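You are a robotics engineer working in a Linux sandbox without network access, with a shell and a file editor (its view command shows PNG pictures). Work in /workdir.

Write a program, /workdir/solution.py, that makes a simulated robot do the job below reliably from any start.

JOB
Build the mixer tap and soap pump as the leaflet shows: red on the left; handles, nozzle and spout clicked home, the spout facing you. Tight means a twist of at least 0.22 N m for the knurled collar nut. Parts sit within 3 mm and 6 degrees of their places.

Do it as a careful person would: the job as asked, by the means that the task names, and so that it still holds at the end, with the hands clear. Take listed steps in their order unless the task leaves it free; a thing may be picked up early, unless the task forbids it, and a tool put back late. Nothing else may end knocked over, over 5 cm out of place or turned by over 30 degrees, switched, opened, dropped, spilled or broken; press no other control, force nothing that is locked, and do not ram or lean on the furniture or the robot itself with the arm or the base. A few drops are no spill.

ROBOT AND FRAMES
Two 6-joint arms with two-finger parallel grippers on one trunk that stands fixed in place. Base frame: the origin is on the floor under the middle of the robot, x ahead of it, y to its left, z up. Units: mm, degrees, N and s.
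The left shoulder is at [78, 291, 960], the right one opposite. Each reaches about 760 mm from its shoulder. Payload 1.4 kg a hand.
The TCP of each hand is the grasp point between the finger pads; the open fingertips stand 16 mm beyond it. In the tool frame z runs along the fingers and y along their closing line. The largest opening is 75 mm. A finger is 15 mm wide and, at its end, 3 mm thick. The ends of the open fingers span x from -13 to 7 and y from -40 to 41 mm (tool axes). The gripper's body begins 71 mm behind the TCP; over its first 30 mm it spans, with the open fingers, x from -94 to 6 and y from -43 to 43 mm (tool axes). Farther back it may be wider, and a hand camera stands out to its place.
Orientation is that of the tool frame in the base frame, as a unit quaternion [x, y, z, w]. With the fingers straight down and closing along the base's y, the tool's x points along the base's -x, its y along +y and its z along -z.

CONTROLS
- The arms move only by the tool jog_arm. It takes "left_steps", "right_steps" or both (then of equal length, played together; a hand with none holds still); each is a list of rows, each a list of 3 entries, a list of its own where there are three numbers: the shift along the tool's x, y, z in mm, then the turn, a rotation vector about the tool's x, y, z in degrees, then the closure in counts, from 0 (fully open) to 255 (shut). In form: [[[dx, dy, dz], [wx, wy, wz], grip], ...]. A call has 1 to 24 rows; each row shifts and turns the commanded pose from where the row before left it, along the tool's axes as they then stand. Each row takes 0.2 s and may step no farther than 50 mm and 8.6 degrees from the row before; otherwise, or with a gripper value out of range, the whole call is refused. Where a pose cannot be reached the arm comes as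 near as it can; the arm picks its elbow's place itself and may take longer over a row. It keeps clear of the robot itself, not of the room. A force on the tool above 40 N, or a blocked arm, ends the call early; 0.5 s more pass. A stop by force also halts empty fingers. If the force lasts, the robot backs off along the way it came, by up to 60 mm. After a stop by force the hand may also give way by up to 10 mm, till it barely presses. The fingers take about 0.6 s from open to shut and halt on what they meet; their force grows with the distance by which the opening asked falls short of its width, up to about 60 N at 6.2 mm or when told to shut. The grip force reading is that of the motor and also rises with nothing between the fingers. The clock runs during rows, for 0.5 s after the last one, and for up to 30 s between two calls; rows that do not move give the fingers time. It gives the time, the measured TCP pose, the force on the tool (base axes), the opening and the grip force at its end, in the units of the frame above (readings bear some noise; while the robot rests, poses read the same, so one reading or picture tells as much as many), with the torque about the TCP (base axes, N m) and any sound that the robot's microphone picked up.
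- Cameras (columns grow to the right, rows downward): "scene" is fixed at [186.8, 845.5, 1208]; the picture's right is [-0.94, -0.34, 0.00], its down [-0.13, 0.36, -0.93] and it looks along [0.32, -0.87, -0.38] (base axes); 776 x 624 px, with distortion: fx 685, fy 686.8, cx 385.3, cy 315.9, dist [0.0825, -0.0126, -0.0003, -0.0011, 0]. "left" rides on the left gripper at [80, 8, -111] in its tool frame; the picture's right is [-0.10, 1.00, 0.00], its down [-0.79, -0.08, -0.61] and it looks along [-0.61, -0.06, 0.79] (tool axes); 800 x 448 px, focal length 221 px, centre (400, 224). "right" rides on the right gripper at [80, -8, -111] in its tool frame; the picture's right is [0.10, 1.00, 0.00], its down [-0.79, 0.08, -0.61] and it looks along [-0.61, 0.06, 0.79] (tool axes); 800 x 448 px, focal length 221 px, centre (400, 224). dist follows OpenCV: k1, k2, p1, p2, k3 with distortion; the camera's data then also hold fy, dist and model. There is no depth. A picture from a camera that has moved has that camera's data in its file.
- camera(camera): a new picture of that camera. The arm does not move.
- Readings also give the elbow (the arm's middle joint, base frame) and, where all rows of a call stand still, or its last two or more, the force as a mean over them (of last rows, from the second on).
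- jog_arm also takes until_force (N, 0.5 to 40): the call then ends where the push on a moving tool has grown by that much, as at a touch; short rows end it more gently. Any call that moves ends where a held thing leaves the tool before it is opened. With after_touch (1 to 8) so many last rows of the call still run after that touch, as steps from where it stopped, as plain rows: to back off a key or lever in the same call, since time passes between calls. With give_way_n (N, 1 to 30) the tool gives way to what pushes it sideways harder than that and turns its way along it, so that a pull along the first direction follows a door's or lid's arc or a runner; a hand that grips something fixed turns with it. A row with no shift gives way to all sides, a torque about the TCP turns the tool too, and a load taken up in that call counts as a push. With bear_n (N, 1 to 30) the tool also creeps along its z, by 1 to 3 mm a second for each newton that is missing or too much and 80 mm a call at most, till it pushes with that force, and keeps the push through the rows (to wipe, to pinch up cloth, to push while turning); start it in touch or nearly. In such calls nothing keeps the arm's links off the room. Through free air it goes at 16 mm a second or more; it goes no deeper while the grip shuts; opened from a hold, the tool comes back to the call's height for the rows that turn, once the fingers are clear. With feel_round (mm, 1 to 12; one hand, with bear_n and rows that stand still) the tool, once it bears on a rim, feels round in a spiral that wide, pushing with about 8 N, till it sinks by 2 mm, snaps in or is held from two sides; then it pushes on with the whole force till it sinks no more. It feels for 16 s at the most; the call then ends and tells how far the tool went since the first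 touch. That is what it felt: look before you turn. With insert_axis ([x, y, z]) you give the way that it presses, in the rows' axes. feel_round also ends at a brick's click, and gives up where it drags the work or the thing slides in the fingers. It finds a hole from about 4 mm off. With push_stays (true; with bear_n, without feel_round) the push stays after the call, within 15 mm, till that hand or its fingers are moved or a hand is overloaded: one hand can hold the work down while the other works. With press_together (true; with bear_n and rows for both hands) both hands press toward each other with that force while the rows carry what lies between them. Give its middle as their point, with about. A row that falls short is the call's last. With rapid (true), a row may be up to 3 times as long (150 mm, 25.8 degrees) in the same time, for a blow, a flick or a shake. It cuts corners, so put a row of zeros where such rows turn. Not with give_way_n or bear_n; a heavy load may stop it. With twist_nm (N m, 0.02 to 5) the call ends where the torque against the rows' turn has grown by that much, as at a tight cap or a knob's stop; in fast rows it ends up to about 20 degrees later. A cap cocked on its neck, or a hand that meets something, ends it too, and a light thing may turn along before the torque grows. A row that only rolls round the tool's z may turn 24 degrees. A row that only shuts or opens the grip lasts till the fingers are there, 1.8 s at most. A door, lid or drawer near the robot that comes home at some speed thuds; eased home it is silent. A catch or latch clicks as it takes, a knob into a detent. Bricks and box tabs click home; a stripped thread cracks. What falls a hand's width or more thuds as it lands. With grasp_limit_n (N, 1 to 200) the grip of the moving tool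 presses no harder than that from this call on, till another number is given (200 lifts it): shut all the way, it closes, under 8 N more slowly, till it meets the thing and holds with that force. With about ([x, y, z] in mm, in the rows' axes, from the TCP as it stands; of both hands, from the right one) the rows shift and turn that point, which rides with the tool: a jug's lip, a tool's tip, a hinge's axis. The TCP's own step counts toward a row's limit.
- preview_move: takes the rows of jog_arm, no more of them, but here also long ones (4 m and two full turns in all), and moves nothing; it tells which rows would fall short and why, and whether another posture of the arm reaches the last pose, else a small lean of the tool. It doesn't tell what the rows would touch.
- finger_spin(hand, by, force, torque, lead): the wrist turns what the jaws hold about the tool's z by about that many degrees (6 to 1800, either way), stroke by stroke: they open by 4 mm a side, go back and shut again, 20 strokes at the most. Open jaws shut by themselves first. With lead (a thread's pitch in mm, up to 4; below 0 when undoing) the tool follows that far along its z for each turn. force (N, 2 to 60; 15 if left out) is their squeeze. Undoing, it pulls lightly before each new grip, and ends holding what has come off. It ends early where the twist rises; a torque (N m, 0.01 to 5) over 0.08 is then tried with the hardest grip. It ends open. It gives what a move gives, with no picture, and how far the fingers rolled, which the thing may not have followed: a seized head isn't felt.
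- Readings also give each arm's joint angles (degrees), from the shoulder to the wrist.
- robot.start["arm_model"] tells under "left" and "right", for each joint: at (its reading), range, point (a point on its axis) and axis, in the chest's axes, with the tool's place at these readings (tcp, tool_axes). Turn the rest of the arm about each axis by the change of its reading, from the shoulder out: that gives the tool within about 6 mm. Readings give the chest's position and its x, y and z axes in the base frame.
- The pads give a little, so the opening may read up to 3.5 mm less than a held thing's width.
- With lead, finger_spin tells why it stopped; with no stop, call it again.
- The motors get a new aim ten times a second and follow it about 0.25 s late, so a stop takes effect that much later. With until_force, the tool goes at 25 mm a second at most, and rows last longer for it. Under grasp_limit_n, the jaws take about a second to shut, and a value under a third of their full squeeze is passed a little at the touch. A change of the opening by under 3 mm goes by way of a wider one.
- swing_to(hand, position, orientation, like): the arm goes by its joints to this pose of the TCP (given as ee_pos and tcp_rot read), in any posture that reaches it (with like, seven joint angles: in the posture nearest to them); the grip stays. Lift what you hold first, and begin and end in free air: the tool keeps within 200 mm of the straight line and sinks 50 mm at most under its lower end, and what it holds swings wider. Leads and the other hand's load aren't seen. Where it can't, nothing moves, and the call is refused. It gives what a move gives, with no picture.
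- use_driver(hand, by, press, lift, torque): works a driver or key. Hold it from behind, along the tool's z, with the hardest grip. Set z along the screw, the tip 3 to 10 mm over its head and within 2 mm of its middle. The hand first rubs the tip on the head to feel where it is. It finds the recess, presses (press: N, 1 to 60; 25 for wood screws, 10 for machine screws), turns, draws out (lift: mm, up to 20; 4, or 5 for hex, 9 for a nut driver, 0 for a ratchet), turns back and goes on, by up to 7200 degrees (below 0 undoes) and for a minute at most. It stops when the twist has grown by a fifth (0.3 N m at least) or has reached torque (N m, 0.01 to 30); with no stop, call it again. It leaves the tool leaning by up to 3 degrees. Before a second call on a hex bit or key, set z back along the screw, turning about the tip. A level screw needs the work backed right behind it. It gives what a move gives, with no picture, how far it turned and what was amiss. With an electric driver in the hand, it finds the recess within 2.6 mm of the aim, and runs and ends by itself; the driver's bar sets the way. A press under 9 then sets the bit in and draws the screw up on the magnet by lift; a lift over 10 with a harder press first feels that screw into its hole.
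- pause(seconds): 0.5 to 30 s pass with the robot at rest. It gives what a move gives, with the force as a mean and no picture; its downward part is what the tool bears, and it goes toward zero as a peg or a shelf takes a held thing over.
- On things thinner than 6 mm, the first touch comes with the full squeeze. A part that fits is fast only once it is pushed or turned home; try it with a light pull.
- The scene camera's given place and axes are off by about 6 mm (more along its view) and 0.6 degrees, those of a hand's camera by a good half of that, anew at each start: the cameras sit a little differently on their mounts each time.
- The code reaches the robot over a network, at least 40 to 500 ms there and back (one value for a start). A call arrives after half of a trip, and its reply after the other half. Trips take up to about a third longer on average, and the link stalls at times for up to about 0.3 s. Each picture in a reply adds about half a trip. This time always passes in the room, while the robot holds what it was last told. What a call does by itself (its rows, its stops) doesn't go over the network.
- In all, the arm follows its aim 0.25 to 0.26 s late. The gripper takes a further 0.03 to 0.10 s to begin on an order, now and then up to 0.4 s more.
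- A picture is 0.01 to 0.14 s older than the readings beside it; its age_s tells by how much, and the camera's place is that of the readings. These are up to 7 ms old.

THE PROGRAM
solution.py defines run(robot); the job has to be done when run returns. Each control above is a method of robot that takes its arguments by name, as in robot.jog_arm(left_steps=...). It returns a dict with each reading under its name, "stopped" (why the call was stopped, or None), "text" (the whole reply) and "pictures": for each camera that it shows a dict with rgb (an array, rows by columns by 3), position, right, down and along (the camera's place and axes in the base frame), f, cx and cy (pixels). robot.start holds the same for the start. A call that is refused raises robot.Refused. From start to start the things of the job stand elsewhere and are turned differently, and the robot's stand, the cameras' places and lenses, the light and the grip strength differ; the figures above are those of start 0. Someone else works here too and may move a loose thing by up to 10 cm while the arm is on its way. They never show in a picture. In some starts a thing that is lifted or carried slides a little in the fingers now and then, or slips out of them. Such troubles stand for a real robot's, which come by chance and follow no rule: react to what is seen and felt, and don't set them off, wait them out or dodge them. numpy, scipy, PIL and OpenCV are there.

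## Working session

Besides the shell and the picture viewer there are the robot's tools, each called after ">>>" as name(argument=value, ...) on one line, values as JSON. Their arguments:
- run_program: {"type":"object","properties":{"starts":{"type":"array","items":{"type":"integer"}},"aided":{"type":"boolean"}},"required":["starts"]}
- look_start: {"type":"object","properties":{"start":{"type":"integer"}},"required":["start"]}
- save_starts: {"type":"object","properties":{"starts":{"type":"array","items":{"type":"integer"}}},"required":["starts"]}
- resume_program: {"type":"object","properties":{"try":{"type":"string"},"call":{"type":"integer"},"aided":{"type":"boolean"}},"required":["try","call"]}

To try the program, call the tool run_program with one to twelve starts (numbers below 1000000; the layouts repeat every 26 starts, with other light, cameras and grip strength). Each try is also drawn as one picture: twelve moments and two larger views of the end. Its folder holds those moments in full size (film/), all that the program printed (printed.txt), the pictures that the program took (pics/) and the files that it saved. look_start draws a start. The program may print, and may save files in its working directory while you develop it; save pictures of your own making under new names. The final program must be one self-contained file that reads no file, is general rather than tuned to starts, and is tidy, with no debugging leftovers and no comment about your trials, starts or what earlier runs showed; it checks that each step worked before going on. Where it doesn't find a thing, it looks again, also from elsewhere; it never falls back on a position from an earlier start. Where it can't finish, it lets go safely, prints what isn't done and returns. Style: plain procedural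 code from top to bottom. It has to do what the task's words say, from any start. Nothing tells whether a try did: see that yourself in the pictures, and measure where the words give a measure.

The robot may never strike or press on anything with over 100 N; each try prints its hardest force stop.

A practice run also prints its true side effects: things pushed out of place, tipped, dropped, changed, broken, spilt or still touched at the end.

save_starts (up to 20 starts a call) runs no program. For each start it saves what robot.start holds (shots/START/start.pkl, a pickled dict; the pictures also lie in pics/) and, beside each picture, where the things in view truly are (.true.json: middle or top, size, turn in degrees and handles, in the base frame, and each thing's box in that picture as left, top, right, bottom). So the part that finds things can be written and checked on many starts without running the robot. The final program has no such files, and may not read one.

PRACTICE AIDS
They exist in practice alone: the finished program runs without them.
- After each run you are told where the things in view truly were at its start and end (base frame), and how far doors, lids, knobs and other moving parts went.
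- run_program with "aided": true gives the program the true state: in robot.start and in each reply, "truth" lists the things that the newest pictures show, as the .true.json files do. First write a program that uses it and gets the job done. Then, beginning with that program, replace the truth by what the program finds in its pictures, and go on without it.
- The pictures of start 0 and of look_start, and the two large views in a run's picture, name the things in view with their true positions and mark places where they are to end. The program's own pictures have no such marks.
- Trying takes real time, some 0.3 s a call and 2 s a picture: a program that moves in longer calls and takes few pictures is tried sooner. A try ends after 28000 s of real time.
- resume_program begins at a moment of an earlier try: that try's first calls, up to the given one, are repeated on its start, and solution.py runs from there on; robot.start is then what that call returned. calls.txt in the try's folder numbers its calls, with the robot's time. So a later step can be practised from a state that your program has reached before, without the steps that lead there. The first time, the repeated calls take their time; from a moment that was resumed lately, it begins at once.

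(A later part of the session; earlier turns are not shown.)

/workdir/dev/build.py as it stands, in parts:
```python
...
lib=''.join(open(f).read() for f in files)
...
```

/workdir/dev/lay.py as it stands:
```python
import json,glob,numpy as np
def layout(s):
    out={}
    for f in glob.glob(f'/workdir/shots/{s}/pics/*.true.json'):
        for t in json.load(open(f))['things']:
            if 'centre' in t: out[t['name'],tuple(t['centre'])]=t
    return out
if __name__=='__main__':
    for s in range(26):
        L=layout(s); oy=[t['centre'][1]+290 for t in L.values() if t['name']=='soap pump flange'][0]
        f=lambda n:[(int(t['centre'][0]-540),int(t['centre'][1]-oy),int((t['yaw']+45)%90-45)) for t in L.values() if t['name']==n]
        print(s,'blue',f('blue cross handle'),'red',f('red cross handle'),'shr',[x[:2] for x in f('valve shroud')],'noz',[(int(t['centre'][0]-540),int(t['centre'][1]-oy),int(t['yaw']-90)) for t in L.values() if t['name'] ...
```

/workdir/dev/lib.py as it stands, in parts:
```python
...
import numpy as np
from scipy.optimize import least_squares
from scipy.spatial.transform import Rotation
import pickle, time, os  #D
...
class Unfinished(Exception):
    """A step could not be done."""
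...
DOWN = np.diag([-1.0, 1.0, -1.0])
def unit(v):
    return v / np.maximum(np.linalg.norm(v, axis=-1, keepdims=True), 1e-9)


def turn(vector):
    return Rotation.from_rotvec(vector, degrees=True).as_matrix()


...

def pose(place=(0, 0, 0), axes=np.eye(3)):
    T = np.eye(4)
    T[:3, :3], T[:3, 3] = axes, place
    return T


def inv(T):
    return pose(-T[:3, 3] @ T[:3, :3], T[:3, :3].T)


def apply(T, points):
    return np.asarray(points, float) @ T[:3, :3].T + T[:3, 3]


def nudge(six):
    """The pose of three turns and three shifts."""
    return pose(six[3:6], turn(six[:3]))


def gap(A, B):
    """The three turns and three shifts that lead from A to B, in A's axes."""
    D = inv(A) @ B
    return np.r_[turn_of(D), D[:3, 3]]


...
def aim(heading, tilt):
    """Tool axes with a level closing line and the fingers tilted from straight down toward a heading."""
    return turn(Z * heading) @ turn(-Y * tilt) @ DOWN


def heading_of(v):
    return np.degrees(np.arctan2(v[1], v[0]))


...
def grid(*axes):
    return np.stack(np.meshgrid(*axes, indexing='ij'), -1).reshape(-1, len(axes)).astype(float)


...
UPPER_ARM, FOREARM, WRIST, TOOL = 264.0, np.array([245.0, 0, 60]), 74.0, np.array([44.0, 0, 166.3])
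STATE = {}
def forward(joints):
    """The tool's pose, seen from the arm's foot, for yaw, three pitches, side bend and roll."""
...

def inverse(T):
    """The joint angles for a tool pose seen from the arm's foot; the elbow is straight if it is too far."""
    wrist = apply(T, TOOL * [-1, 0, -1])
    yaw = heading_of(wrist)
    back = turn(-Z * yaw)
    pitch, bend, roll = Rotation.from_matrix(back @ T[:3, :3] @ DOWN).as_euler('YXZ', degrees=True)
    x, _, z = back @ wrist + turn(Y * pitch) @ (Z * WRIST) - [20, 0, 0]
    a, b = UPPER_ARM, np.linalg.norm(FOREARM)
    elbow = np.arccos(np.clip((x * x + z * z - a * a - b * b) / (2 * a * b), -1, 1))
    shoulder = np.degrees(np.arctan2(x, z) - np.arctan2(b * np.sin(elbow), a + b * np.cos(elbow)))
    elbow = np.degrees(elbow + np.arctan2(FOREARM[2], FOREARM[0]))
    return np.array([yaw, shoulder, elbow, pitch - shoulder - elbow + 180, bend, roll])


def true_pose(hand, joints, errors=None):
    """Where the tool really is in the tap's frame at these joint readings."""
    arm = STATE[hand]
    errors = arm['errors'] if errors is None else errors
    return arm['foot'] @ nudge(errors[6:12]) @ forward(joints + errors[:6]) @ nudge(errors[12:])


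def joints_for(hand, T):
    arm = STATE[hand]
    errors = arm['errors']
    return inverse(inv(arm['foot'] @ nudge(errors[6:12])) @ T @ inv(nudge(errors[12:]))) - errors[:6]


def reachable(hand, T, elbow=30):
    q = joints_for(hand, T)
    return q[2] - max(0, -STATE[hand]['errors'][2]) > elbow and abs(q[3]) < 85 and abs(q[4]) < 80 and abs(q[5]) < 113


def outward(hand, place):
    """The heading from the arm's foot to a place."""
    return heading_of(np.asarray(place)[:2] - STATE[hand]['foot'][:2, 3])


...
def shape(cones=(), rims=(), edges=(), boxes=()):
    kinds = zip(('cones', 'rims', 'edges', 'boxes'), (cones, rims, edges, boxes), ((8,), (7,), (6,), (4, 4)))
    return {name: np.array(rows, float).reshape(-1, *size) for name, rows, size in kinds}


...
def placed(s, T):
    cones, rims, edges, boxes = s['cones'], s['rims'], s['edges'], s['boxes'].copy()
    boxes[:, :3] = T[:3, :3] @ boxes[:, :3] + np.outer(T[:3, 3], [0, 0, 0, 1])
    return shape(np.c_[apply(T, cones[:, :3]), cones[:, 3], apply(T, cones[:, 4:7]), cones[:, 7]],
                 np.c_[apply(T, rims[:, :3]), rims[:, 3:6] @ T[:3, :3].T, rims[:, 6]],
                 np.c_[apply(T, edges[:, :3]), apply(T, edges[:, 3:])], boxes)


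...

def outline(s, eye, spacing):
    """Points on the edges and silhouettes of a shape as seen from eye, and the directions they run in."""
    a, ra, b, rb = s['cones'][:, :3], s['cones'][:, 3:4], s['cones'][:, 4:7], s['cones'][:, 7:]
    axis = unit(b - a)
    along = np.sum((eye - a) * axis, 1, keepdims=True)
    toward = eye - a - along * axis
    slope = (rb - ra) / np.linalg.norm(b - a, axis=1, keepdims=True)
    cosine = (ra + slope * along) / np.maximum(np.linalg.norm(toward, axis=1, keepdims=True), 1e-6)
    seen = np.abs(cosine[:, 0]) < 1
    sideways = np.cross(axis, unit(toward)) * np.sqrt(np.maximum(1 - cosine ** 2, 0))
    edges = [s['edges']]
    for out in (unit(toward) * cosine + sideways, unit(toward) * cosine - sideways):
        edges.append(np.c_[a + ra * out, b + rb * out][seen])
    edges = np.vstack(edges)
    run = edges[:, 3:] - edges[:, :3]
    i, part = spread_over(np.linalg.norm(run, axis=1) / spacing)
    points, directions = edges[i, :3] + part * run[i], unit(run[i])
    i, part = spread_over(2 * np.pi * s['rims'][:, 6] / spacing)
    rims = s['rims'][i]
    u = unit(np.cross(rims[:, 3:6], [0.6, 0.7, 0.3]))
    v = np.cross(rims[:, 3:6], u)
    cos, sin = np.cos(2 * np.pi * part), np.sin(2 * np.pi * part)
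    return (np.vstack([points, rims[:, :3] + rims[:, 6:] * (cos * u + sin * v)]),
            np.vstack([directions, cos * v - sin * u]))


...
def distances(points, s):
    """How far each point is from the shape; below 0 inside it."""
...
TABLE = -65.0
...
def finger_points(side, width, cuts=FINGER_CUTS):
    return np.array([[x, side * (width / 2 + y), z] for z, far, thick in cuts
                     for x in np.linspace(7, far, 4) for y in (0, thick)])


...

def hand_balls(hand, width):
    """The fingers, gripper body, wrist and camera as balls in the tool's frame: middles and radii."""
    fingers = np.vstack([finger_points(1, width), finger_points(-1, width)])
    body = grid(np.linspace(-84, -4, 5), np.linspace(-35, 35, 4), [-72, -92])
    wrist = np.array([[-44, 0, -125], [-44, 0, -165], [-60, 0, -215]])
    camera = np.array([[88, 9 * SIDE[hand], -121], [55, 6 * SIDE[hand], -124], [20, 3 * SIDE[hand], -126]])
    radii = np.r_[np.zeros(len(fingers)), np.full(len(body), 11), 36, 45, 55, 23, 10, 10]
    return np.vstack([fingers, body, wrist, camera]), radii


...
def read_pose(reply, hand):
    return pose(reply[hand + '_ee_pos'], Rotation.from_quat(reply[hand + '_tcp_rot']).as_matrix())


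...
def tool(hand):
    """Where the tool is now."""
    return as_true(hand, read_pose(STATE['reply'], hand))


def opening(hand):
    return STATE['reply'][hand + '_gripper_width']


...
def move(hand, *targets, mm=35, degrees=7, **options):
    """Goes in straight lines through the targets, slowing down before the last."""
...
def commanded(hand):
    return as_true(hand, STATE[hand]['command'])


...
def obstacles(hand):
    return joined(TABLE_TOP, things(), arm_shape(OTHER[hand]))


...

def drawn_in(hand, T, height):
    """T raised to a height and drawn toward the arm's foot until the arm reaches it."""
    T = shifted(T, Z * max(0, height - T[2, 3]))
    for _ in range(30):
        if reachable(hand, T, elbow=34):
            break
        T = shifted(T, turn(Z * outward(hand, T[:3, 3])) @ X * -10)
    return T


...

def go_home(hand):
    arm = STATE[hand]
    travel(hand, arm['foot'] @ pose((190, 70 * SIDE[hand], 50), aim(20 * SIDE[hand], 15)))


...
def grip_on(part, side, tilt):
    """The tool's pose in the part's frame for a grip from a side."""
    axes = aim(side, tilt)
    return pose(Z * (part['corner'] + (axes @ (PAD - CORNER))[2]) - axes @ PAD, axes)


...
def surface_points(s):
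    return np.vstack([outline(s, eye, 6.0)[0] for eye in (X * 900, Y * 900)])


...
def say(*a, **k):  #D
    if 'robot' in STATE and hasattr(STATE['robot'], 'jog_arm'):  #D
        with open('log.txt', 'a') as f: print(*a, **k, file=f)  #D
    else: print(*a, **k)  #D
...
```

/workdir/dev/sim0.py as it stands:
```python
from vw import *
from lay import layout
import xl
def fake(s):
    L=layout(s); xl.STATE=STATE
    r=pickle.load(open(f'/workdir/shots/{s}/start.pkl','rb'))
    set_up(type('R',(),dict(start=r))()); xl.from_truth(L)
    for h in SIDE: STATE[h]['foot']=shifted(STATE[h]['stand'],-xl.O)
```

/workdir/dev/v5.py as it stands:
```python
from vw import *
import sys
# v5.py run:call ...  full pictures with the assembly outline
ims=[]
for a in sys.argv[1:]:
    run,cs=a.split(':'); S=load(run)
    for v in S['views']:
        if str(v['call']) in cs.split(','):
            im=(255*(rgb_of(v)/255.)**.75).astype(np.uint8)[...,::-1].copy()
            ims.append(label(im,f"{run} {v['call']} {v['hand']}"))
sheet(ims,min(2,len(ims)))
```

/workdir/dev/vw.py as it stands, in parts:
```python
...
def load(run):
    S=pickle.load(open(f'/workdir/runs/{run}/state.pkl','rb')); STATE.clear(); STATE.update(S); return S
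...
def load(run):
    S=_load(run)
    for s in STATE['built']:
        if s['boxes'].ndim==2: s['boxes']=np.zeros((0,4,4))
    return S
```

View /workdir/pics/a.png

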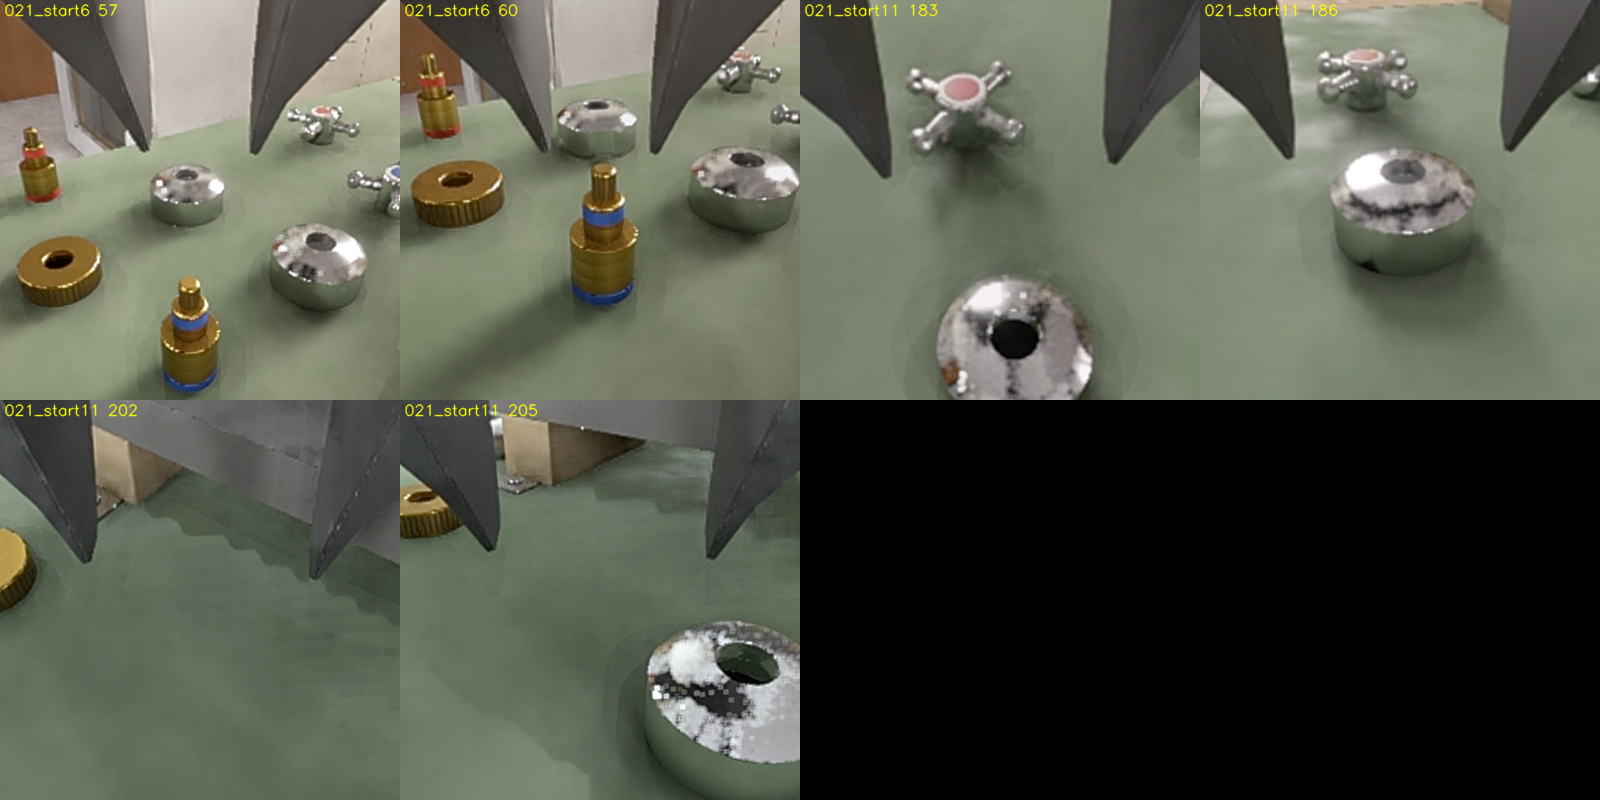

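```bash
cd /workdir/dev; cat n6.py; python3 lay.py; cat ../runs/021_start5/printed.txt
```

```text
from sim0 import *
for s in (0,2):
  for built in (0,1):
    fake(s)
    for k in list(STATE['loose']):
        if 'handle' not in k and k not in('rack','spout'): del STATE['loose'][k]
    STATE['built']=[placed(SHROUD,pose((0,y,50))) for y in(75,-75)]+[placed(CARTRIDGE,pose((0,y,36))) for y in(75,-75)] if built else []
    p=STATE['loose']['blue handle']; room=joined(things(p),TABLE_TOP)
    for style,op,corner,sides,offs in (('knob',72,12,np.arange(0,360,90),[0]),('diag',36,16,np.arange(45,360,90),[0]),('spoke',22,12,np.arange(0,360,90),[-28,-20,20,28]),('top',36,21.5,range(0,360,10),[0]),('push',0,14,range(0,360,10),[0])):
        best=(-99,)
        for side,off,tilt,lean,skew in grid(sides,offs,range(20,61,5),[0] if style=='knob' else [-20,-10,0,10,20] if style in('spoke','push') else [0],[-15,0,15] if style=='spoke' else [0]):
                T=p['pose']@pose(turn(Z*side)@X*off)@grip_on(dict(p,corner=corner),side+skew,tilt); T=T@pose(PAD)@pose(axes=turn(X*lean))@pose(-PAD)
                if abs(wrap(heading_of(T[:3,1])-90-outward('left',T[:3,3])))<110 and reachable('left',T,28) and reachable('left',shifted(T,Z*40),26):
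                    b,r=hand_balls('left',op); g=distances(apply(T,b),room)-r
                    best=max(best,(round(g.min(),1),round(wrap(heading_of(T[:3,1])-90)),tilt,off,lean,b[g.argmin()].round().tolist(),apply(T,b[g.argmin()]).round().tolist()))
        print(s,built,style,*best)
0 blue [(106, 84, 28)] red [(168, 253, -38)] shr [(60, 240), (-21, 231)] noz [(-51, -423, -8)] 14 []
1 blue [(84, 159, -36)] red [(143, 262, 13)] shr [(-53, 306), (-73, 191)] noz [(28, -452, 17)] 14 []
2 blue [(101, 89, -33)] red [(59, 291, 12)] shr [(-64, 291), (-143, 81)] noz [(-27, -409, -10)] 14 []
3 blue [] red [(93, 300, 27)] shr [(-17, 295), (-51, 177)] noz [(45, -440, -23)] 13 []
4 blue [] red [(147, 303, 15)] shr [(-39, 284), (-77, 182)] noz [(11, -433, -6)] 13 []
5 blue [] red [(169, 267, 28)] shr [(22, 325), (-31, 151)] noz [(3, -431, -7)] 13 []
6 blue [] red [(118, 320, 18)] shr [(-40, 292), (-20, 193)] noz [(62, -445, -22)] 13 []
7 blue [(48, 197, -39)] red [(136, 312, -37)] shr [(31, 322), (-50, 161)] noz [(48, -423, -25)] 14 []
8 blue [] red [(155, 249, 21)] shr [(27, 207), (-54, 172)] noz [(10, -437, -17)] 13 []
9 blue [(104, 190, -41)] red [(32, 290, 10)] shr [(-60, 266), (3, 176)] noz [(-24, -428, -18)] 14 []
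10 blue [(73, 191, -19)] red [(35, 299, 15)] shr [(-182, 152), (-36, 195)] noz [(51, -435, -40)] 16 []
11 blue [] red [(105, 313, 42)] shr [(-9, 315), (-26, 162)] noz [(-10, -423, 6)] 13 []
12 blue [(62, 193, 32)] red [(127, 309, -25)] shr [(-39, 269), (-42, 160)] noz [(-41, -450, 4)] 14 []
13 blue [(42, 175, -17)] red [(59, 312, 24)] shr [(-51, 332), (-52, 209)] noz [(6, -431, -36)] 16 []
14 blue [(38, 182, -40)] red [(102, 302, 38)] shr [(0, 329), (-68, 215)] noz [(64, -410, -20)] 14 []
15 blue [(50, 192, 44)] red [(48, 329, -41)] shr [(-52, 267), (-44, 190)] noz [(51, -452, -13)] 14 []
16 blue [(47, 202, -44)] red [(169, 265, 4)] shr [(-22, 320), (-124, 78)] noz [(-34, -418, 15)] 14 []
17 blue [] red [(82, 307, 22)] shr [(-28, 280), (-128, 85)] noz [(-28, -440, -33)] 13 []
18 blue [(106, 143, -23)] red [(106, 314, -39)] shr [(-56, 230)] noz [(81, -406, 0)] 13 []
19 blue [(46, 183, -36)] red [(170, 298, 32)] shr [(-43, 288), (-57, 189)] noz [(-30, -453, -22)] 14 []
20 blue [] red [(91, 305, 12)] shr [(-130, 315), (-40, 179)] noz [(42, -439, -33)] 13 []
21 blue [] red [(60, 296, -44)] shr [(-52, 309), (-74, 188)] noz [(71, -437, 25)] 13 []
22 blue [(83, 173, 21)] red [(93, 290, -38)] shr [(-45, 304), (-12, 217)] noz [(-102, -378, 10)] 14 []
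23 blue [(85, 175, 29)] red [(105, 331, -45)] shr [(-65, 298), (-82, 161)] noz [(67, -437, 6)] 14 []
24 blue [] red [(49, 295, -34)] shr [(-45, 283), (-113, 156)] noz [(28, -446, -6)] 13 []
25 blue [(-97, 63, 37)] red [(112, 287, 14)] shr [(14, 334), (-70, 176)] noz [(-7, -440, 22)] 14 []
no way was found to bring the blue handle to its place
```

```bash
cd /workdir/dev; python3 - <<'E'
from vw import *
S=load('021_start5')
print([(v['call'],v['hand'][0],v['tag']) for v in S['views'] if v['tag'] in('survey','cal')])
E
python3 v5.py 021_start5:$(python3 - <<'E'
from vw import *
S=load('021_start5')
print(','.join([str(v['call']) for v in S['views'] if v['tag']=='survey']))
E
)
```

```text
[(4, 'l', 'cal'), (6, 'l', 'cal'), (8, 'l', 'cal'), (10, 'l', 'cal'), (12, 'l', 'cal'), (14, 'l', 'cal'), (16, 'l', 'cal'), (18, 'l', 'cal'), (21, 'l', 'survey'), (23, 'l', 'survey'), (25, 'l', 'survey'), (27, 'l', 'survey'), (30, 'r', 'cal'), (32, 'r', 'cal'), (34, 'r', 'cal'), (36, 'r', 'cal'), (38, 'r', 'cal'), (40, 'r', 'cal'), (42, 'r', 'cal'), (44, 'r', 'cal'), (47, 'r', 'survey'), (49, 'r', 'survey'), (51, 'r', 'survey'), (53, 'r', 'survey')]
```

View /workdir/pics/a.png

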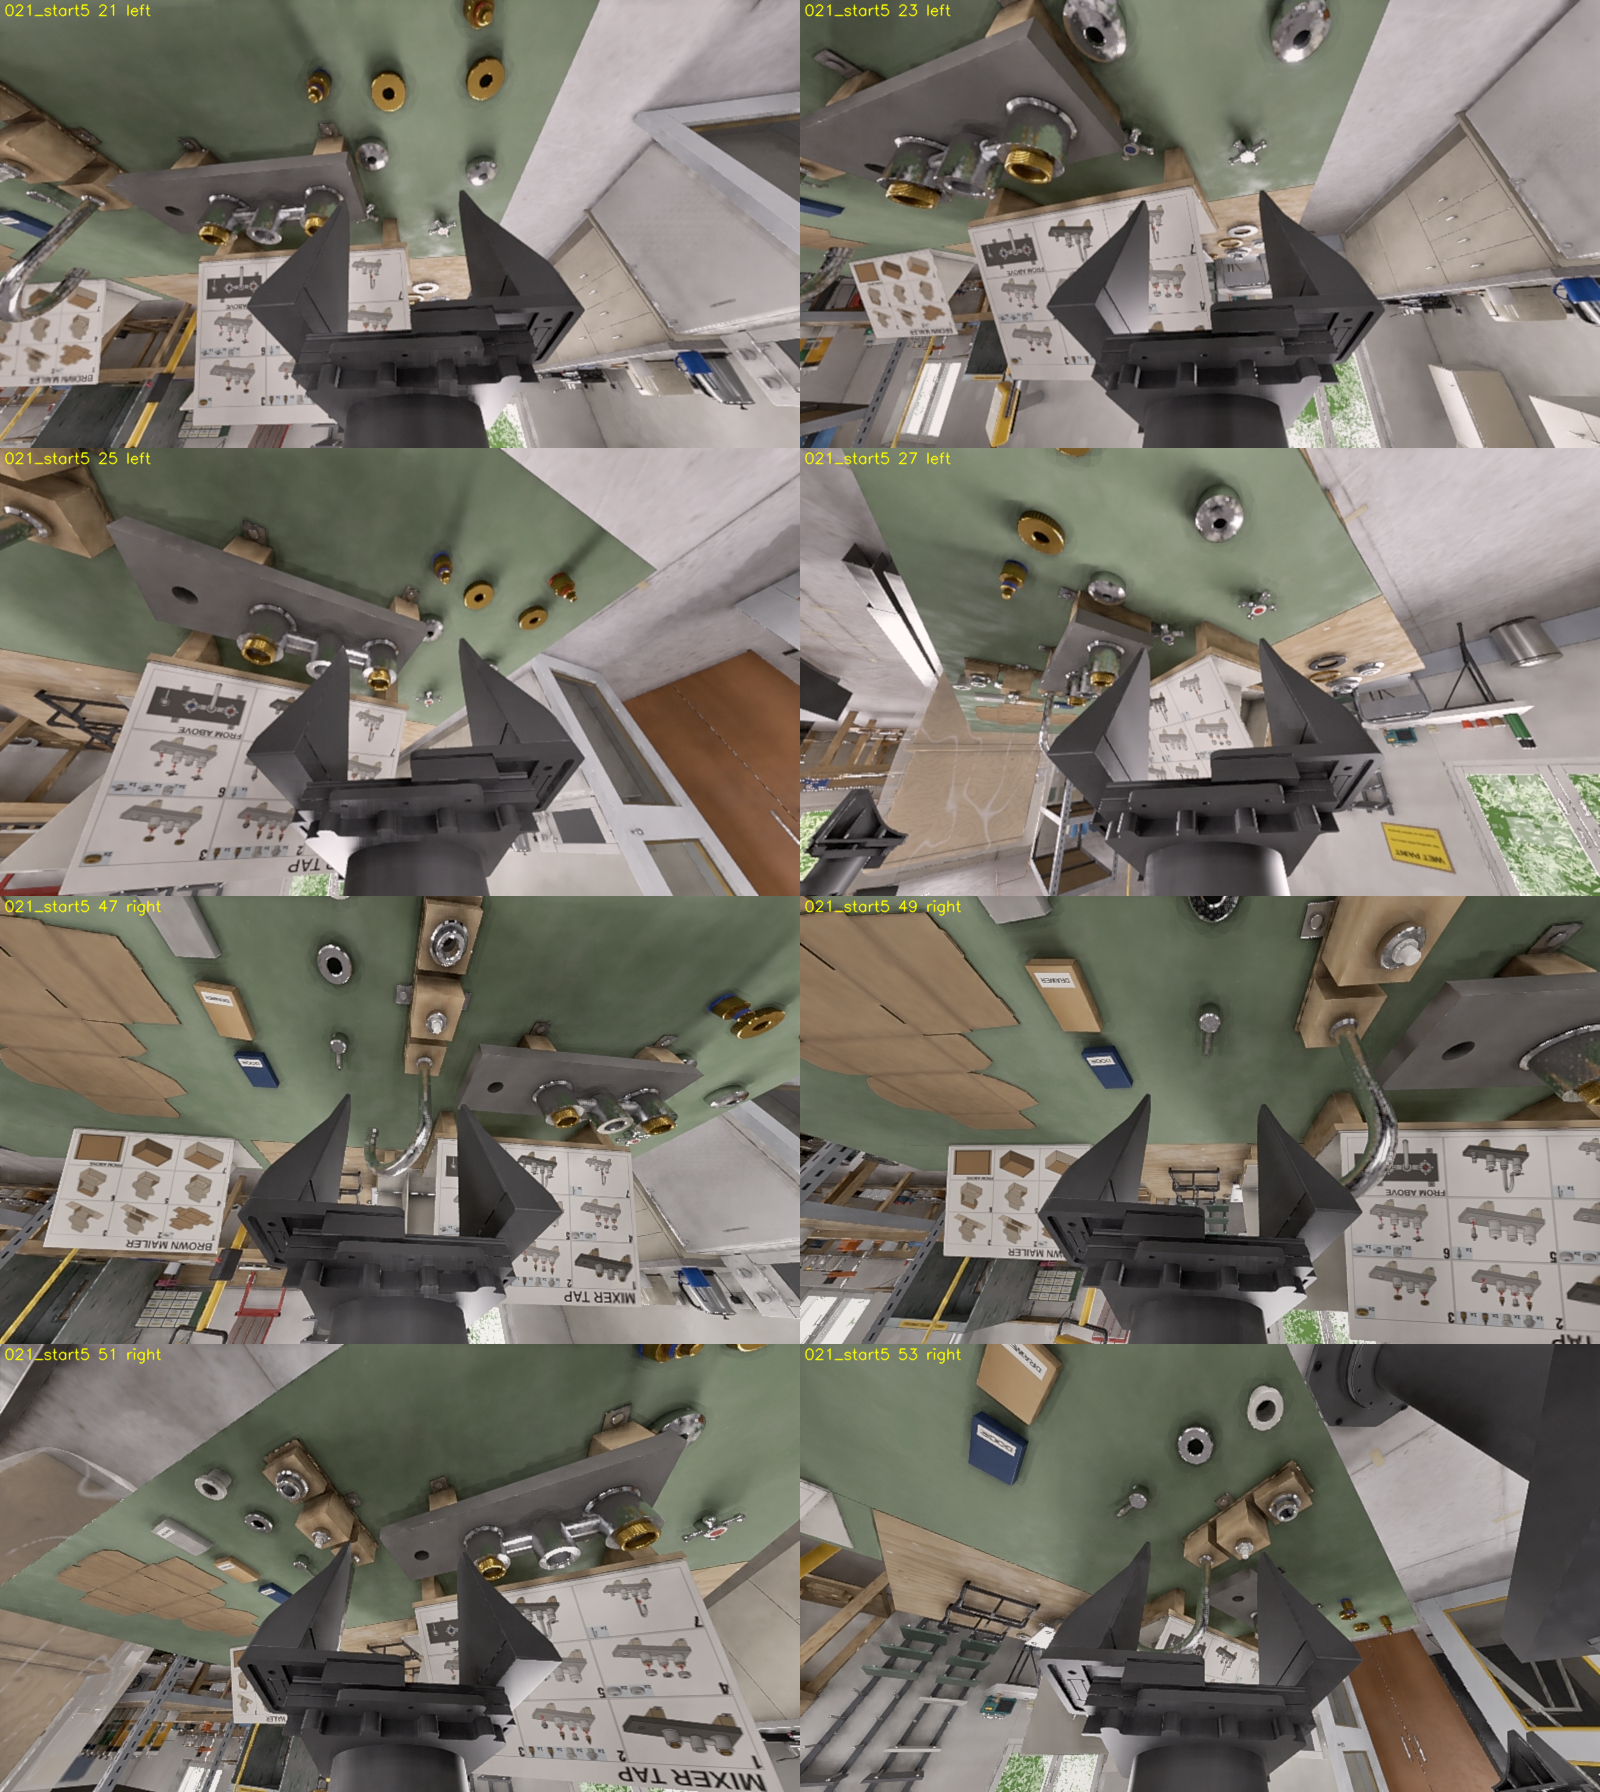

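```bash
cd /workdir/dev; python3 - <<'E'
import pickle,glob,numpy as np
for f in sorted(glob.glob('/workdir/runs/0[12]*/state.pkl')):
    S=pickle.load(open(f,'rb'))
    tr=S.get('truth')
    if not tr: continue
    oy=[t['centre'][1]+290 for t in tr.values() if t['name']=='soap pump flange']
    oy=oy[0] if oy else 15
    print(f.split('/')[3],[(t['name'][:4],int(t['centre'][0]-540),int(t['centre'][1]-oy),int((t['yaw']+45)%90-45)) for t in tr.values() if 'handle' in t['name']], sorted({t['name'] for t in tr.values()})[:0])
print({(t['name']) for t in tr.values()})
E
time python3 n6.py
```

```text
010_start0 [('red ', 168, 253, -38), ('blue', 106, 84, 28)] []
011_start0 [('red ', 168, 253, -38), ('blue', 106, 84, 28)] []
012_start0 [('red ', 168, 253, -38), ('blue', 106, 84, 28)] []
013_start0 [('red ', 168, 253, -38), ('blue', 106, 84, 28)] []
014_start0 [('red ', 168, 253, -38), ('blue', 106, 84, 28)] []
015_start0 [('red ', 168, 253, -38), ('blue', 106, 84, 28)] []
016_start0 [('red ', 168, 253, -38), ('blue', 106, 84, 28)] []
017_start1 [('red ', 143, 262, 13), ('blue', 84, 159, -36)] []
017_start3 [('red ', 93, 300, 27), ('blue', 41, 184, 41)] []
017_start9 [('red ', 32, 290, 10), ('blue', 104, 190, -41)] []
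018_start1 [('red ', 143, 262, 13), ('blue', 84, 159, -36)] []
018_start9 [('red ', 32, 290, 10), ('blue', 104, 190, -41)] []
019_start1 [('red ', 143, 262, 13), ('blue', 84, 159, -36)] []
020_start1 [('red ', 143, 262, 13), ('blue', 84, 159, -36)] []
021_start10 [('red ', 35, 299, 15), ('blue', 73, 191, -19)] []
021_start11 [('red ', 105, 313, 42), ('blue', 94, 180, -43)] []
021_start12 [('red ', 127, 309, -25), ('blue', 62, 193, 32)] []
021_start13 [('red ', 59, 312, 24), ('blue', 42, 175, -17)] []
021_start2 [('red ', 59, 291, 12), ('blue', 101, 89, -33)] []
021_start4 [('red ', 147, 303, 15), ('blue', 62, 176, 23)] []
021_start5 [('red ', 169, 267, 28), ('blue', 99, 108, -45)] []
021_start6 [('red ', 118, 320, 18), ('blue', 76, 212, 35)] []
021_start7 [('red ', 136, 312, -37), ('blue', 48, 197, -39)] []
021_start8 [('red ', 155, 249, 21), ('blue', 86, 49, 24)] []
{'blue tap cartridge', 'spout bush', 'soap pump', 'soap pump flange', 'valve shroud', 'oak sample', 'red tap cartridge', 'red cross handle', 'soap nozzle', 'blue cross handle', 'knurled collar nut', 'spout trim ring', 'concrete sample', 'swivel spout', 'leaflet'}
0 0 knob -9.0 -62 55.0 0.0 0.0 [7.0, -36.0, -47.0] [49.0, 115.0, -16.0]
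0 0 diag -1.8 -17 35.0 0.0 0.0 [88.0, 9.0, -121.0] [-34.0, 136.0, 18.0]
0 0 spoke 5.0 -77 50.0 -28.0 0.0 [-14.0, -28.0, -35.0] [59.0, 130.0, -3.0]
0 0 top 1.7 -22 35.0 0.0 0.0 [7.0, -36.0, -35.0] [62.0, 64.0, -0.0]
0 0 push 7.3 -88 45.0 0.0 -20.0 [-4.0, -35.0, -72.0] [55.0, 141.0, 8.0]
0 1 knob -9.0 -62 55.0 0.0 0.0 [7.0, -36.0, -47.0] [49.0, 115.0, -16.0]
0 1 diag -1.8 -17 35.0 0.0 0.0 [88.0, 9.0, -121.0] [-34.0, 136.0, 18.0]
0 1 spoke 5.0 -77 50.0 -28.0 0.0 [-14.0, -28.0, -35.0] [59.0, 130.0, -3.0]
0 1 top 1.7 -22 35.0 0.0 0.0 [7.0, -36.0, -35.0] [62.0, 64.0, -0.0]
0 1 push 7.3 -88 45.0 0.0 -20.0 [-4.0, -35.0, -72.0] [55.0, 141.0, 8.0]
2 0 knob -7.5 -33 30.0 0.0 0.0 [7.0, -54.0, -35.0] [47.0, 61.0, -8.0]
2 0 diag -5.9 -78 55.0 0.0 0.0 [88.0, 9.0, -121.0] [76.0, 248.0, -36.0]
2 0 spoke 2.0 -25 45.0 20.0 10.0 [7.0, -34.0, -47.0] [62.0, 72.0, -4.0]
2 0 top 4.2 -13 30.0 0.0 0.0 [7.0, -36.0, -35.0] [64.0, 61.0, 2.0]
2 0 push 8.0 -13 30.0 0.0 20.0 [7.0, 0.0, -47.0] [68.0, 112.0, 2.0]
2 1 knob -7.5 -33 30.0 0.0 0.0 [7.0, -54.0, -35.0] [47.0, 61.0, -8.0]
2 1 diag -5.9 -78 55.0 0.0 0.0 [88.0, 9.0, -121.0] [76.0, 248.0, -36.0]
2 1 spoke 2.0 -25 45.0 20.0 10.0 [7.0, -34.0, -47.0] [62.0, 72.0, -4.0]
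2 1 top 4.2 -13 30.0 0.0 0.0 [7.0, -36.0, -35.0] [64.0, 61.0, 2.0]
2 1 push 8.0 -13 30.0 0.0 20.0 [7.0, 0.0, -47.0] [68.0, 112.0, 2.0]
real	0m18.858s
user	0m18.954s
sys	0m0.083s
```

```bash
cd /workdir/dev; cp -r src src_021; python3 - <<'E'
import re
p='src/a_geometry.py'; s=open(p).read()
s=s.replace('''from scipy.optimize import least_squares
''','''from scipy import ndimage
from scipy.optimize import least_squares
''')
s=s.replace('''def pose(place=(0, 0, 0), axes=np.eye(3)):
    T = np.eye(4)
    T[:3, :3], T[:3, 3] = axes, place
    return T
''','''def spin(axis, angles):
    return turn(np.multiply.outer(angles, axis))


def pose(place=(0, 0, 0), axes=np.eye(3)):
    T = np.zeros(np.broadcast_shapes(np.shape(place)[:-1], np.shape(axes)[:-2]) + (4, 4))
    T[..., :3, :3], T[..., :3, 3], T[..., 3, 3] = axes, place, 1
    return T
''')
s=s.replace('''def nudge(six):
    """The pose of three turns and three shifts."""
    return pose(six[3:6], turn(six[:3]))
''','''def apply_each(poses, points):
    return points @ poses[..., :3, :3].swapaxes(-1, -2) + poses[..., None, :3, 3]


def nudge(six):
    """The pose of three turns and three shifts."""
    return pose(six[..., 3:6], turn(six[..., :3]))
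''')
s=s.replace("return turn(Z * heading) @ turn(-Y * tilt) @ DOWN","return spin(Z, heading) @ spin(-Y, tilt) @ DOWN")
s=s.replace("np.arctan2(v[1], v[0])","np.arctan2(v[..., 1], v[..., 0])")
a=s.index('def inverse(T):'); b=s.index('def true_pose')
s=s[:a]+'''def inverse(T):
    """The joint angles for tool poses seen from the arm's foot; the elbow is straight where it is too far."""
    wrist = T[..., :3, 3] + T[..., :3, :3] @ (TOOL * [-1, 0, -1])
    yaw = heading_of(wrist)
    A = spin(-Z, yaw) @ T[..., :3, :3] @ DOWN
    pitch, roll = np.arctan2(A[..., 0, 2], A[..., 2, 2]), np.arctan2(A[..., 1, 0], A[..., 1, 1])
    bend = -np.arcsin(np.clip(A[..., 1, 2], -1, 1))
    x = np.hypot(wrist[..., 0], wrist[..., 1]) + WRIST * np.sin(pitch) - 20
    z = wrist[..., 2] + WRIST * np.cos(pitch)
    a, b = UPPER_ARM, np.linalg.norm(FOREARM)
    elbow = np.arccos(np.clip((x * x + z * z - a * a - b * b) / (2 * a * b), -1, 1))
    shoulder = np.arctan2(x, z) - np.arctan2(b * np.sin(elbow), a + b * np.cos(elbow))
    elbow = elbow + np.arctan2(FOREARM[2], FOREARM[0])
    return np.degrees(np.stack([np.radians(yaw), shoulder, elbow, pitch - shoulder - elbow + np.pi, bend, roll], -1))


'''+s[b:]
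a=s.index('def reachable'); b=s.index('def outward')
s=s[:a]+'''def reachable(hand, T, elbow=30):
    q = joints_for(hand, T)
    bent = q[..., 2] - max(0, -STATE[hand]['errors'][2]) > elbow
    return bent & (q[..., 2] < 155) & np.all(np.abs(q[..., 3:]) < [85, 80, 113], -1)


'''+s[b:]
s=s.replace("heading_of(np.asarray(place)[:2] - STATE[hand]['foot'][:2, 3])","heading_of(np.asarray(place)[..., :2] - STATE[hand]['foot'][:2, 3])")
open(p,'w').write(s)

p='src/b_shapes.py'; s=open(p).read()
s=s.replace('''def outline(s, eye, spacing):''','''def pieces(s):
    """Each cone and box of a shape as a shape of its own, with points that span it."""
    angles = np.arange(16)[:, None] * np.pi / 8
    for cone in s['cones']:
        u = unit(np.cross(cone[4:7] - cone[:3], [0.6, 0.7, 0.3]))
        circle = np.cos(angles) * u + np.sin(angles) * unit(np.cross(cone[4:7] - cone[:3], u))
        yield shape(cones=[cone]), np.vstack([cone[:3] + cone[3] * circle, cone[4:7] + cone[7] * circle])
    for T in s['boxes']:
        yield shape(boxes=[T]), apply(T, grid(*[[-1, 1]] * 3) * T[3, :3])


def clouds_of(s):
    return [cloud for _, cloud in pieces(s)]


def outline(s, eye, spacing):''')
open(p,'w').write(s)

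p='src/f_plan.py'; s=open(p).read()
a=s.index('def drawn_in'); b=s.index('def go_home')
s=s[:a]+'''CELL, MAP_CORNER, MAP_SIZE = 8.0, np.array([-560, -760, -104]), (116, 176, 72)
CELLS = (MAP_CORNER + CELL * grid(*map(np.arange, MAP_SIZE))).reshape(*MAP_SIZE, 3)
STRIDES = np.linalg.norm(grid(*[[-1, 0, 1]] * 3), axis=1).reshape(3, 3, 3)


def distance_map(s):
    """How far each cell of the room is from the shape, as far as that matters."""
    field = np.full(MAP_SIZE, 99.0)
    for piece, cloud in pieces(s):
        low, high = np.clip((np.array([cloud.min(0) - 85, cloud.max(0) + 93]) - MAP_CORNER) // CELL, 0, MAP_SIZE)
        window = tuple(map(slice, low.astype(int), high.astype(int)))
        found = distances(CELLS[window].reshape(-1, 3), piece)
        field[window] = np.minimum(field[window], found.reshape(field[window].shape))
    return field


def cheapest_way(costs, first, last):
    """The cells on the cheapest way through a lattice of costs, or None."""
    to_go = np.full(costs.shape, np.inf)
    to_go[last] = 0
    for _ in range(sum(costs.shape) + 20):
        to_go = np.minimum(to_go, costs + ndimage.grey_erosion(to_go, structure=-STRIDES, mode='nearest'))
    if to_go[first] == np.inf:
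        return None
    way, to_go = [first], np.pad(to_go, 1, constant_values=np.inf)
    while way[-1] != last:
        around = to_go[tuple(slice(i, i + 3) for i in way[-1])] + np.where(STRIDES, STRIDES, np.inf)
        way.append(tuple(np.add(way[-1], np.unravel_index(around.argmin(), around.shape)) - 1))
    return tuple(np.transpose(way))


def travel(hand, goal, load=None, width=None, **options):
    """Goes to a pose by a way that keeps the hand clear, and the points of its load clear and low."""
    if np.linalg.norm(gap(commanded(hand), tool(hand))[3:]) > 4:
        STATE[hand]['command'] = read_pose(STATE['reply'], hand)
    start, chord = commanded(hand), goal[:3, 3] - commanded(hand)[:3, 3]
    first, last = joints_for(hand, start), joints_for(hand, goal)
    count = int(max(np.linalg.norm(chord) / 20, np.abs(last - first).max() / 6)) + 2
    line = np.array([true_pose(hand, joints) for joints in np.linspace(first, last, count)])
    line[:, :3, 3] = np.linspace(start[:3, 3], goal[:3, 3], count)
    aside = unit(np.cross(Z, chord)) if np.hypot(*chord[:2]) > 60 else spin(Z, outward(hand, goal[:3, 3])) @ X
    offsets = grid(np.arange(-9, 10), np.arange(-10, 15)) @ [20 * aside, 20 * Z]
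    poses = (pose(offsets) @ line[:, None]).reshape(-1, 4, 4)
    good = reachable(hand, poses, elbow=28)
    good[[235, -240]] = True
    balls, radii = hand_balls(hand, max(opening(hand), width or 0), rough=True)
    if load is not None:
        balls, radii = np.vstack([balls, load]), np.r_[radii, np.zeros(len(load))]
    points = apply_each(poses[good], balls)
    gaps = ndimage.map_coordinates(distance_map(obstacles(hand)), np.moveaxis(points - MAP_CORNER, 2, 0) / CELL,
                                   order=1, cval=99)
    spare, costs = np.zeros(len(poses)), np.full(len(poses), np.inf)
    spare[good] = (gaps - radii).min(1)
    skim = (points[..., 2] - radii).min(1) - loose_top()
    costs[good] = (np.square(np.maximum(24 - spare[good], 0) / 4) + np.maximum(12 - skim, 0) / 3
                   + (0 if load is None else np.maximum(skim, 0) / 60))
    way = cheapest_way(costs.reshape(count, 19, 25), (0, 9, 10), (count - 1, 9, 10))
    spare = None if way is None else spare.reshape(count, 19, 25)[way]
    say('   travel', goal[:3, 3], None if way is None else (len(spare), spare[[0, -1]].round(), spare.min().round(), poses.reshape(count, 19, 25, 4, 4)[way][:, 2, 3].max().round()))  #D
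    if way is None or spare.min() < min(0, spare[0] - 3, spare[-1] - 3):
        raise Unfinished(f'the {hand} arm has no clear way')
    way = poses.reshape(count, 19, 25, 4, 4)[way]
    way[1:-1, :3, 3] = (way[:-2, :3, 3] + 2 * way[1:-1, :3, 3] + way[2:, :3, 3]) / 4
    return move(hand, *(way[1:] if load is not None else [*way[1:-1:2], goal]), mm=48, degrees=8.3, **options)


def loose_top():
    """The height that the parts standing on the table reach, wherever they may have been moved to."""
    clouds = [cloud for part in STATE['loose'].values() if part.get('floor', 0) < TABLE + 5
              for cloud in clouds_of(placed(part['shape'], part['pose']))]
    return max([TABLE + 20] + [cloud[:, 2].max() for cloud in clouds])


'''+s[b:]
open(p,'w').write(s)

p='src/b_shapes.py'; s=open(p).read()
s=s.replace('''def hand_balls(hand, width):''','''def hand_balls(hand, width, rough=False):''')
s=s.replace('''    fingers = np.vstack([finger_points(1, width), finger_points(-1, width)])
''','''    fingers = np.vstack([finger_points(1, width), finger_points(-1, width)])
    if rough:
        fingers = fingers.reshape(2, -1, 4, 2, 3)[:, [0, 2, 4, 5, 6, 7], ::3, 1].reshape(-1, 3)
''')
open(p,'w').write(s)
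E
python3 build.py; (echo "from lib import *"; cat xlib.py) > xl.py; cat > p3.py <<'E'
from sim0 import *
import lib,time
fake(7)
for k in ('flange','pump'): del STATE['loose'][k]
def setat(hand,T):
    arm=STATE[hand]; R=arm['stand']@forward(joints_for(hand,T)); arm['command']=R
    STATE['reply']=dict(STATE['reply']); STATE['reply'][hand+'_ee_pos']=R[:3,3]; STATE['reply'][hand+'_tcp_rot']=Rotation.from_matrix(R[:3,:3]).as_quat()
    q=joints_for(hand,T); STATE['reply'][hand+'_elbow']=apply(arm['stand'],turn(Z*q[0])@(X*20+turn(Y*q[1])@Z*264))
def mv(hand,*T,**k):
    print(np.array([t[:3,3] for t in T]).round().astype(int).tolist())
lib.move=mv
setat('left',STATE['left']['foot'] @ pose((190, 70, 50), aim(20, 15)))
p=STATE['loose'].pop('nozzle'); g=grip_on(p,-20,40)
setat('right',pose((23,-417,-10),aim(17,40)))
t=time.time(); travel('right',pose((-160,5,-17),aim(-50,40)),load=apply(inv(g),surface_points(p['shape']))[::4]); print(time.time()-t)
t=time.time(); travel('right',pose((0,-170,90),aim(17,40)),load=apply(inv(g),surface_points(p['shape']))[::4]); print(time.time()-t)
setat('right',pose((-160,5,-17),aim(-50,40)))
t=time.time(); go_home('right'); print(time.time()-t)
setat('right',STATE['right']['foot'] @ pose((190, -70, 50), aim(-20, 15)))
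t=time.time(); go_home('right'); print(time.time()-t)
setat('left',pose((50,290,-5),aim(12,30)))
t=time.time(); travel('left',pose((0,75,137),aim(0,30)),load=apply(inv(g),surface_points(p['shape']))[::4]); print(time.time()-t)
E
python3 p3.py
```

```text
   travel [-160.    5.  -17.] (25, array([14., 24.]), np.float64(14.0), np.float64(49.0))
[[-3, -407, 10], [-29, -398, 24], [-55, -388, 29], [-76, -377, 34], [-89, -361, 44], [-96, -343, 48], [-104, -326, 48], [-111, -308, 48], [-114, -289, 47], [-113, -267, 47], [-116, -247, 47], [-124, -230, 47], [-131, -212, 46], [-139, -195, 46], [-146, -177, 46], [-154, -160, 45], [-162, -142, 45], [-169, -124, 45], [-177, -107, 44], [-185, -89, 44], [-188, -70, 39], [-181, -46, 24], [-171, -21, 3], [-160, 5, -17]]
0.44281911849975586
   travel [   0. -170.   90.] (17, array([14., 39.]), np.float64(14.0), np.float64(90.0))
[[3, -414, 12], [-18, -403, 27], [-40, -387, 29], [-62, -371, 31], [-83, -356, 39], [-100, -339, 46], [-106, -322, 53], [-103, -304, 55], [-95, -286, 52], [-91, -267, 54], [-88, -249, 61], [-75, -230, 64], [-56, -215, 59], [-37, -205, 58], [-18, -189, 68], [0, -170, 90]]
0.32625603675842285
   travel [-290.  -384.9  215.1] (25, array([31., 44.]), np.float64(31.0), np.float64(215.0))
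[[-165, -11, 8], [-176, -44, 27], [-187, -76, 31], [-198, -109, 51], [-209, -141, 70], [-220, -174, 89], [-230, -206, 109], [-241, -239, 128], [-252, -271, 147], [-263, -304, 167], [-274, -336, 186], [-285, -369, 205], [-290, -385, 215]]
0.323331356048584
   travel [-290.  -384.9  215.1] (2, array([44., 44.]), np.float64(44.0), np.float64(215.0))
[[-290, -385, 215]]
0.20078372955322266
   travel [  0.  75. 137.] (15, array([16., 44.]), np.float64(16.0), np.float64(137.0))
[[46, 275, 20], [43, 259, 30], [39, 244, 30], [41, 227, 31], [47, 210, 31], [48, 193, 36], [44, 178, 46], [46, 161, 51], [52, 144, 51], [53, 127, 56], [50, 112, 72], [41, 98, 92], [23, 86, 112], [0, 75, 137]]
0.23776650428771973
```

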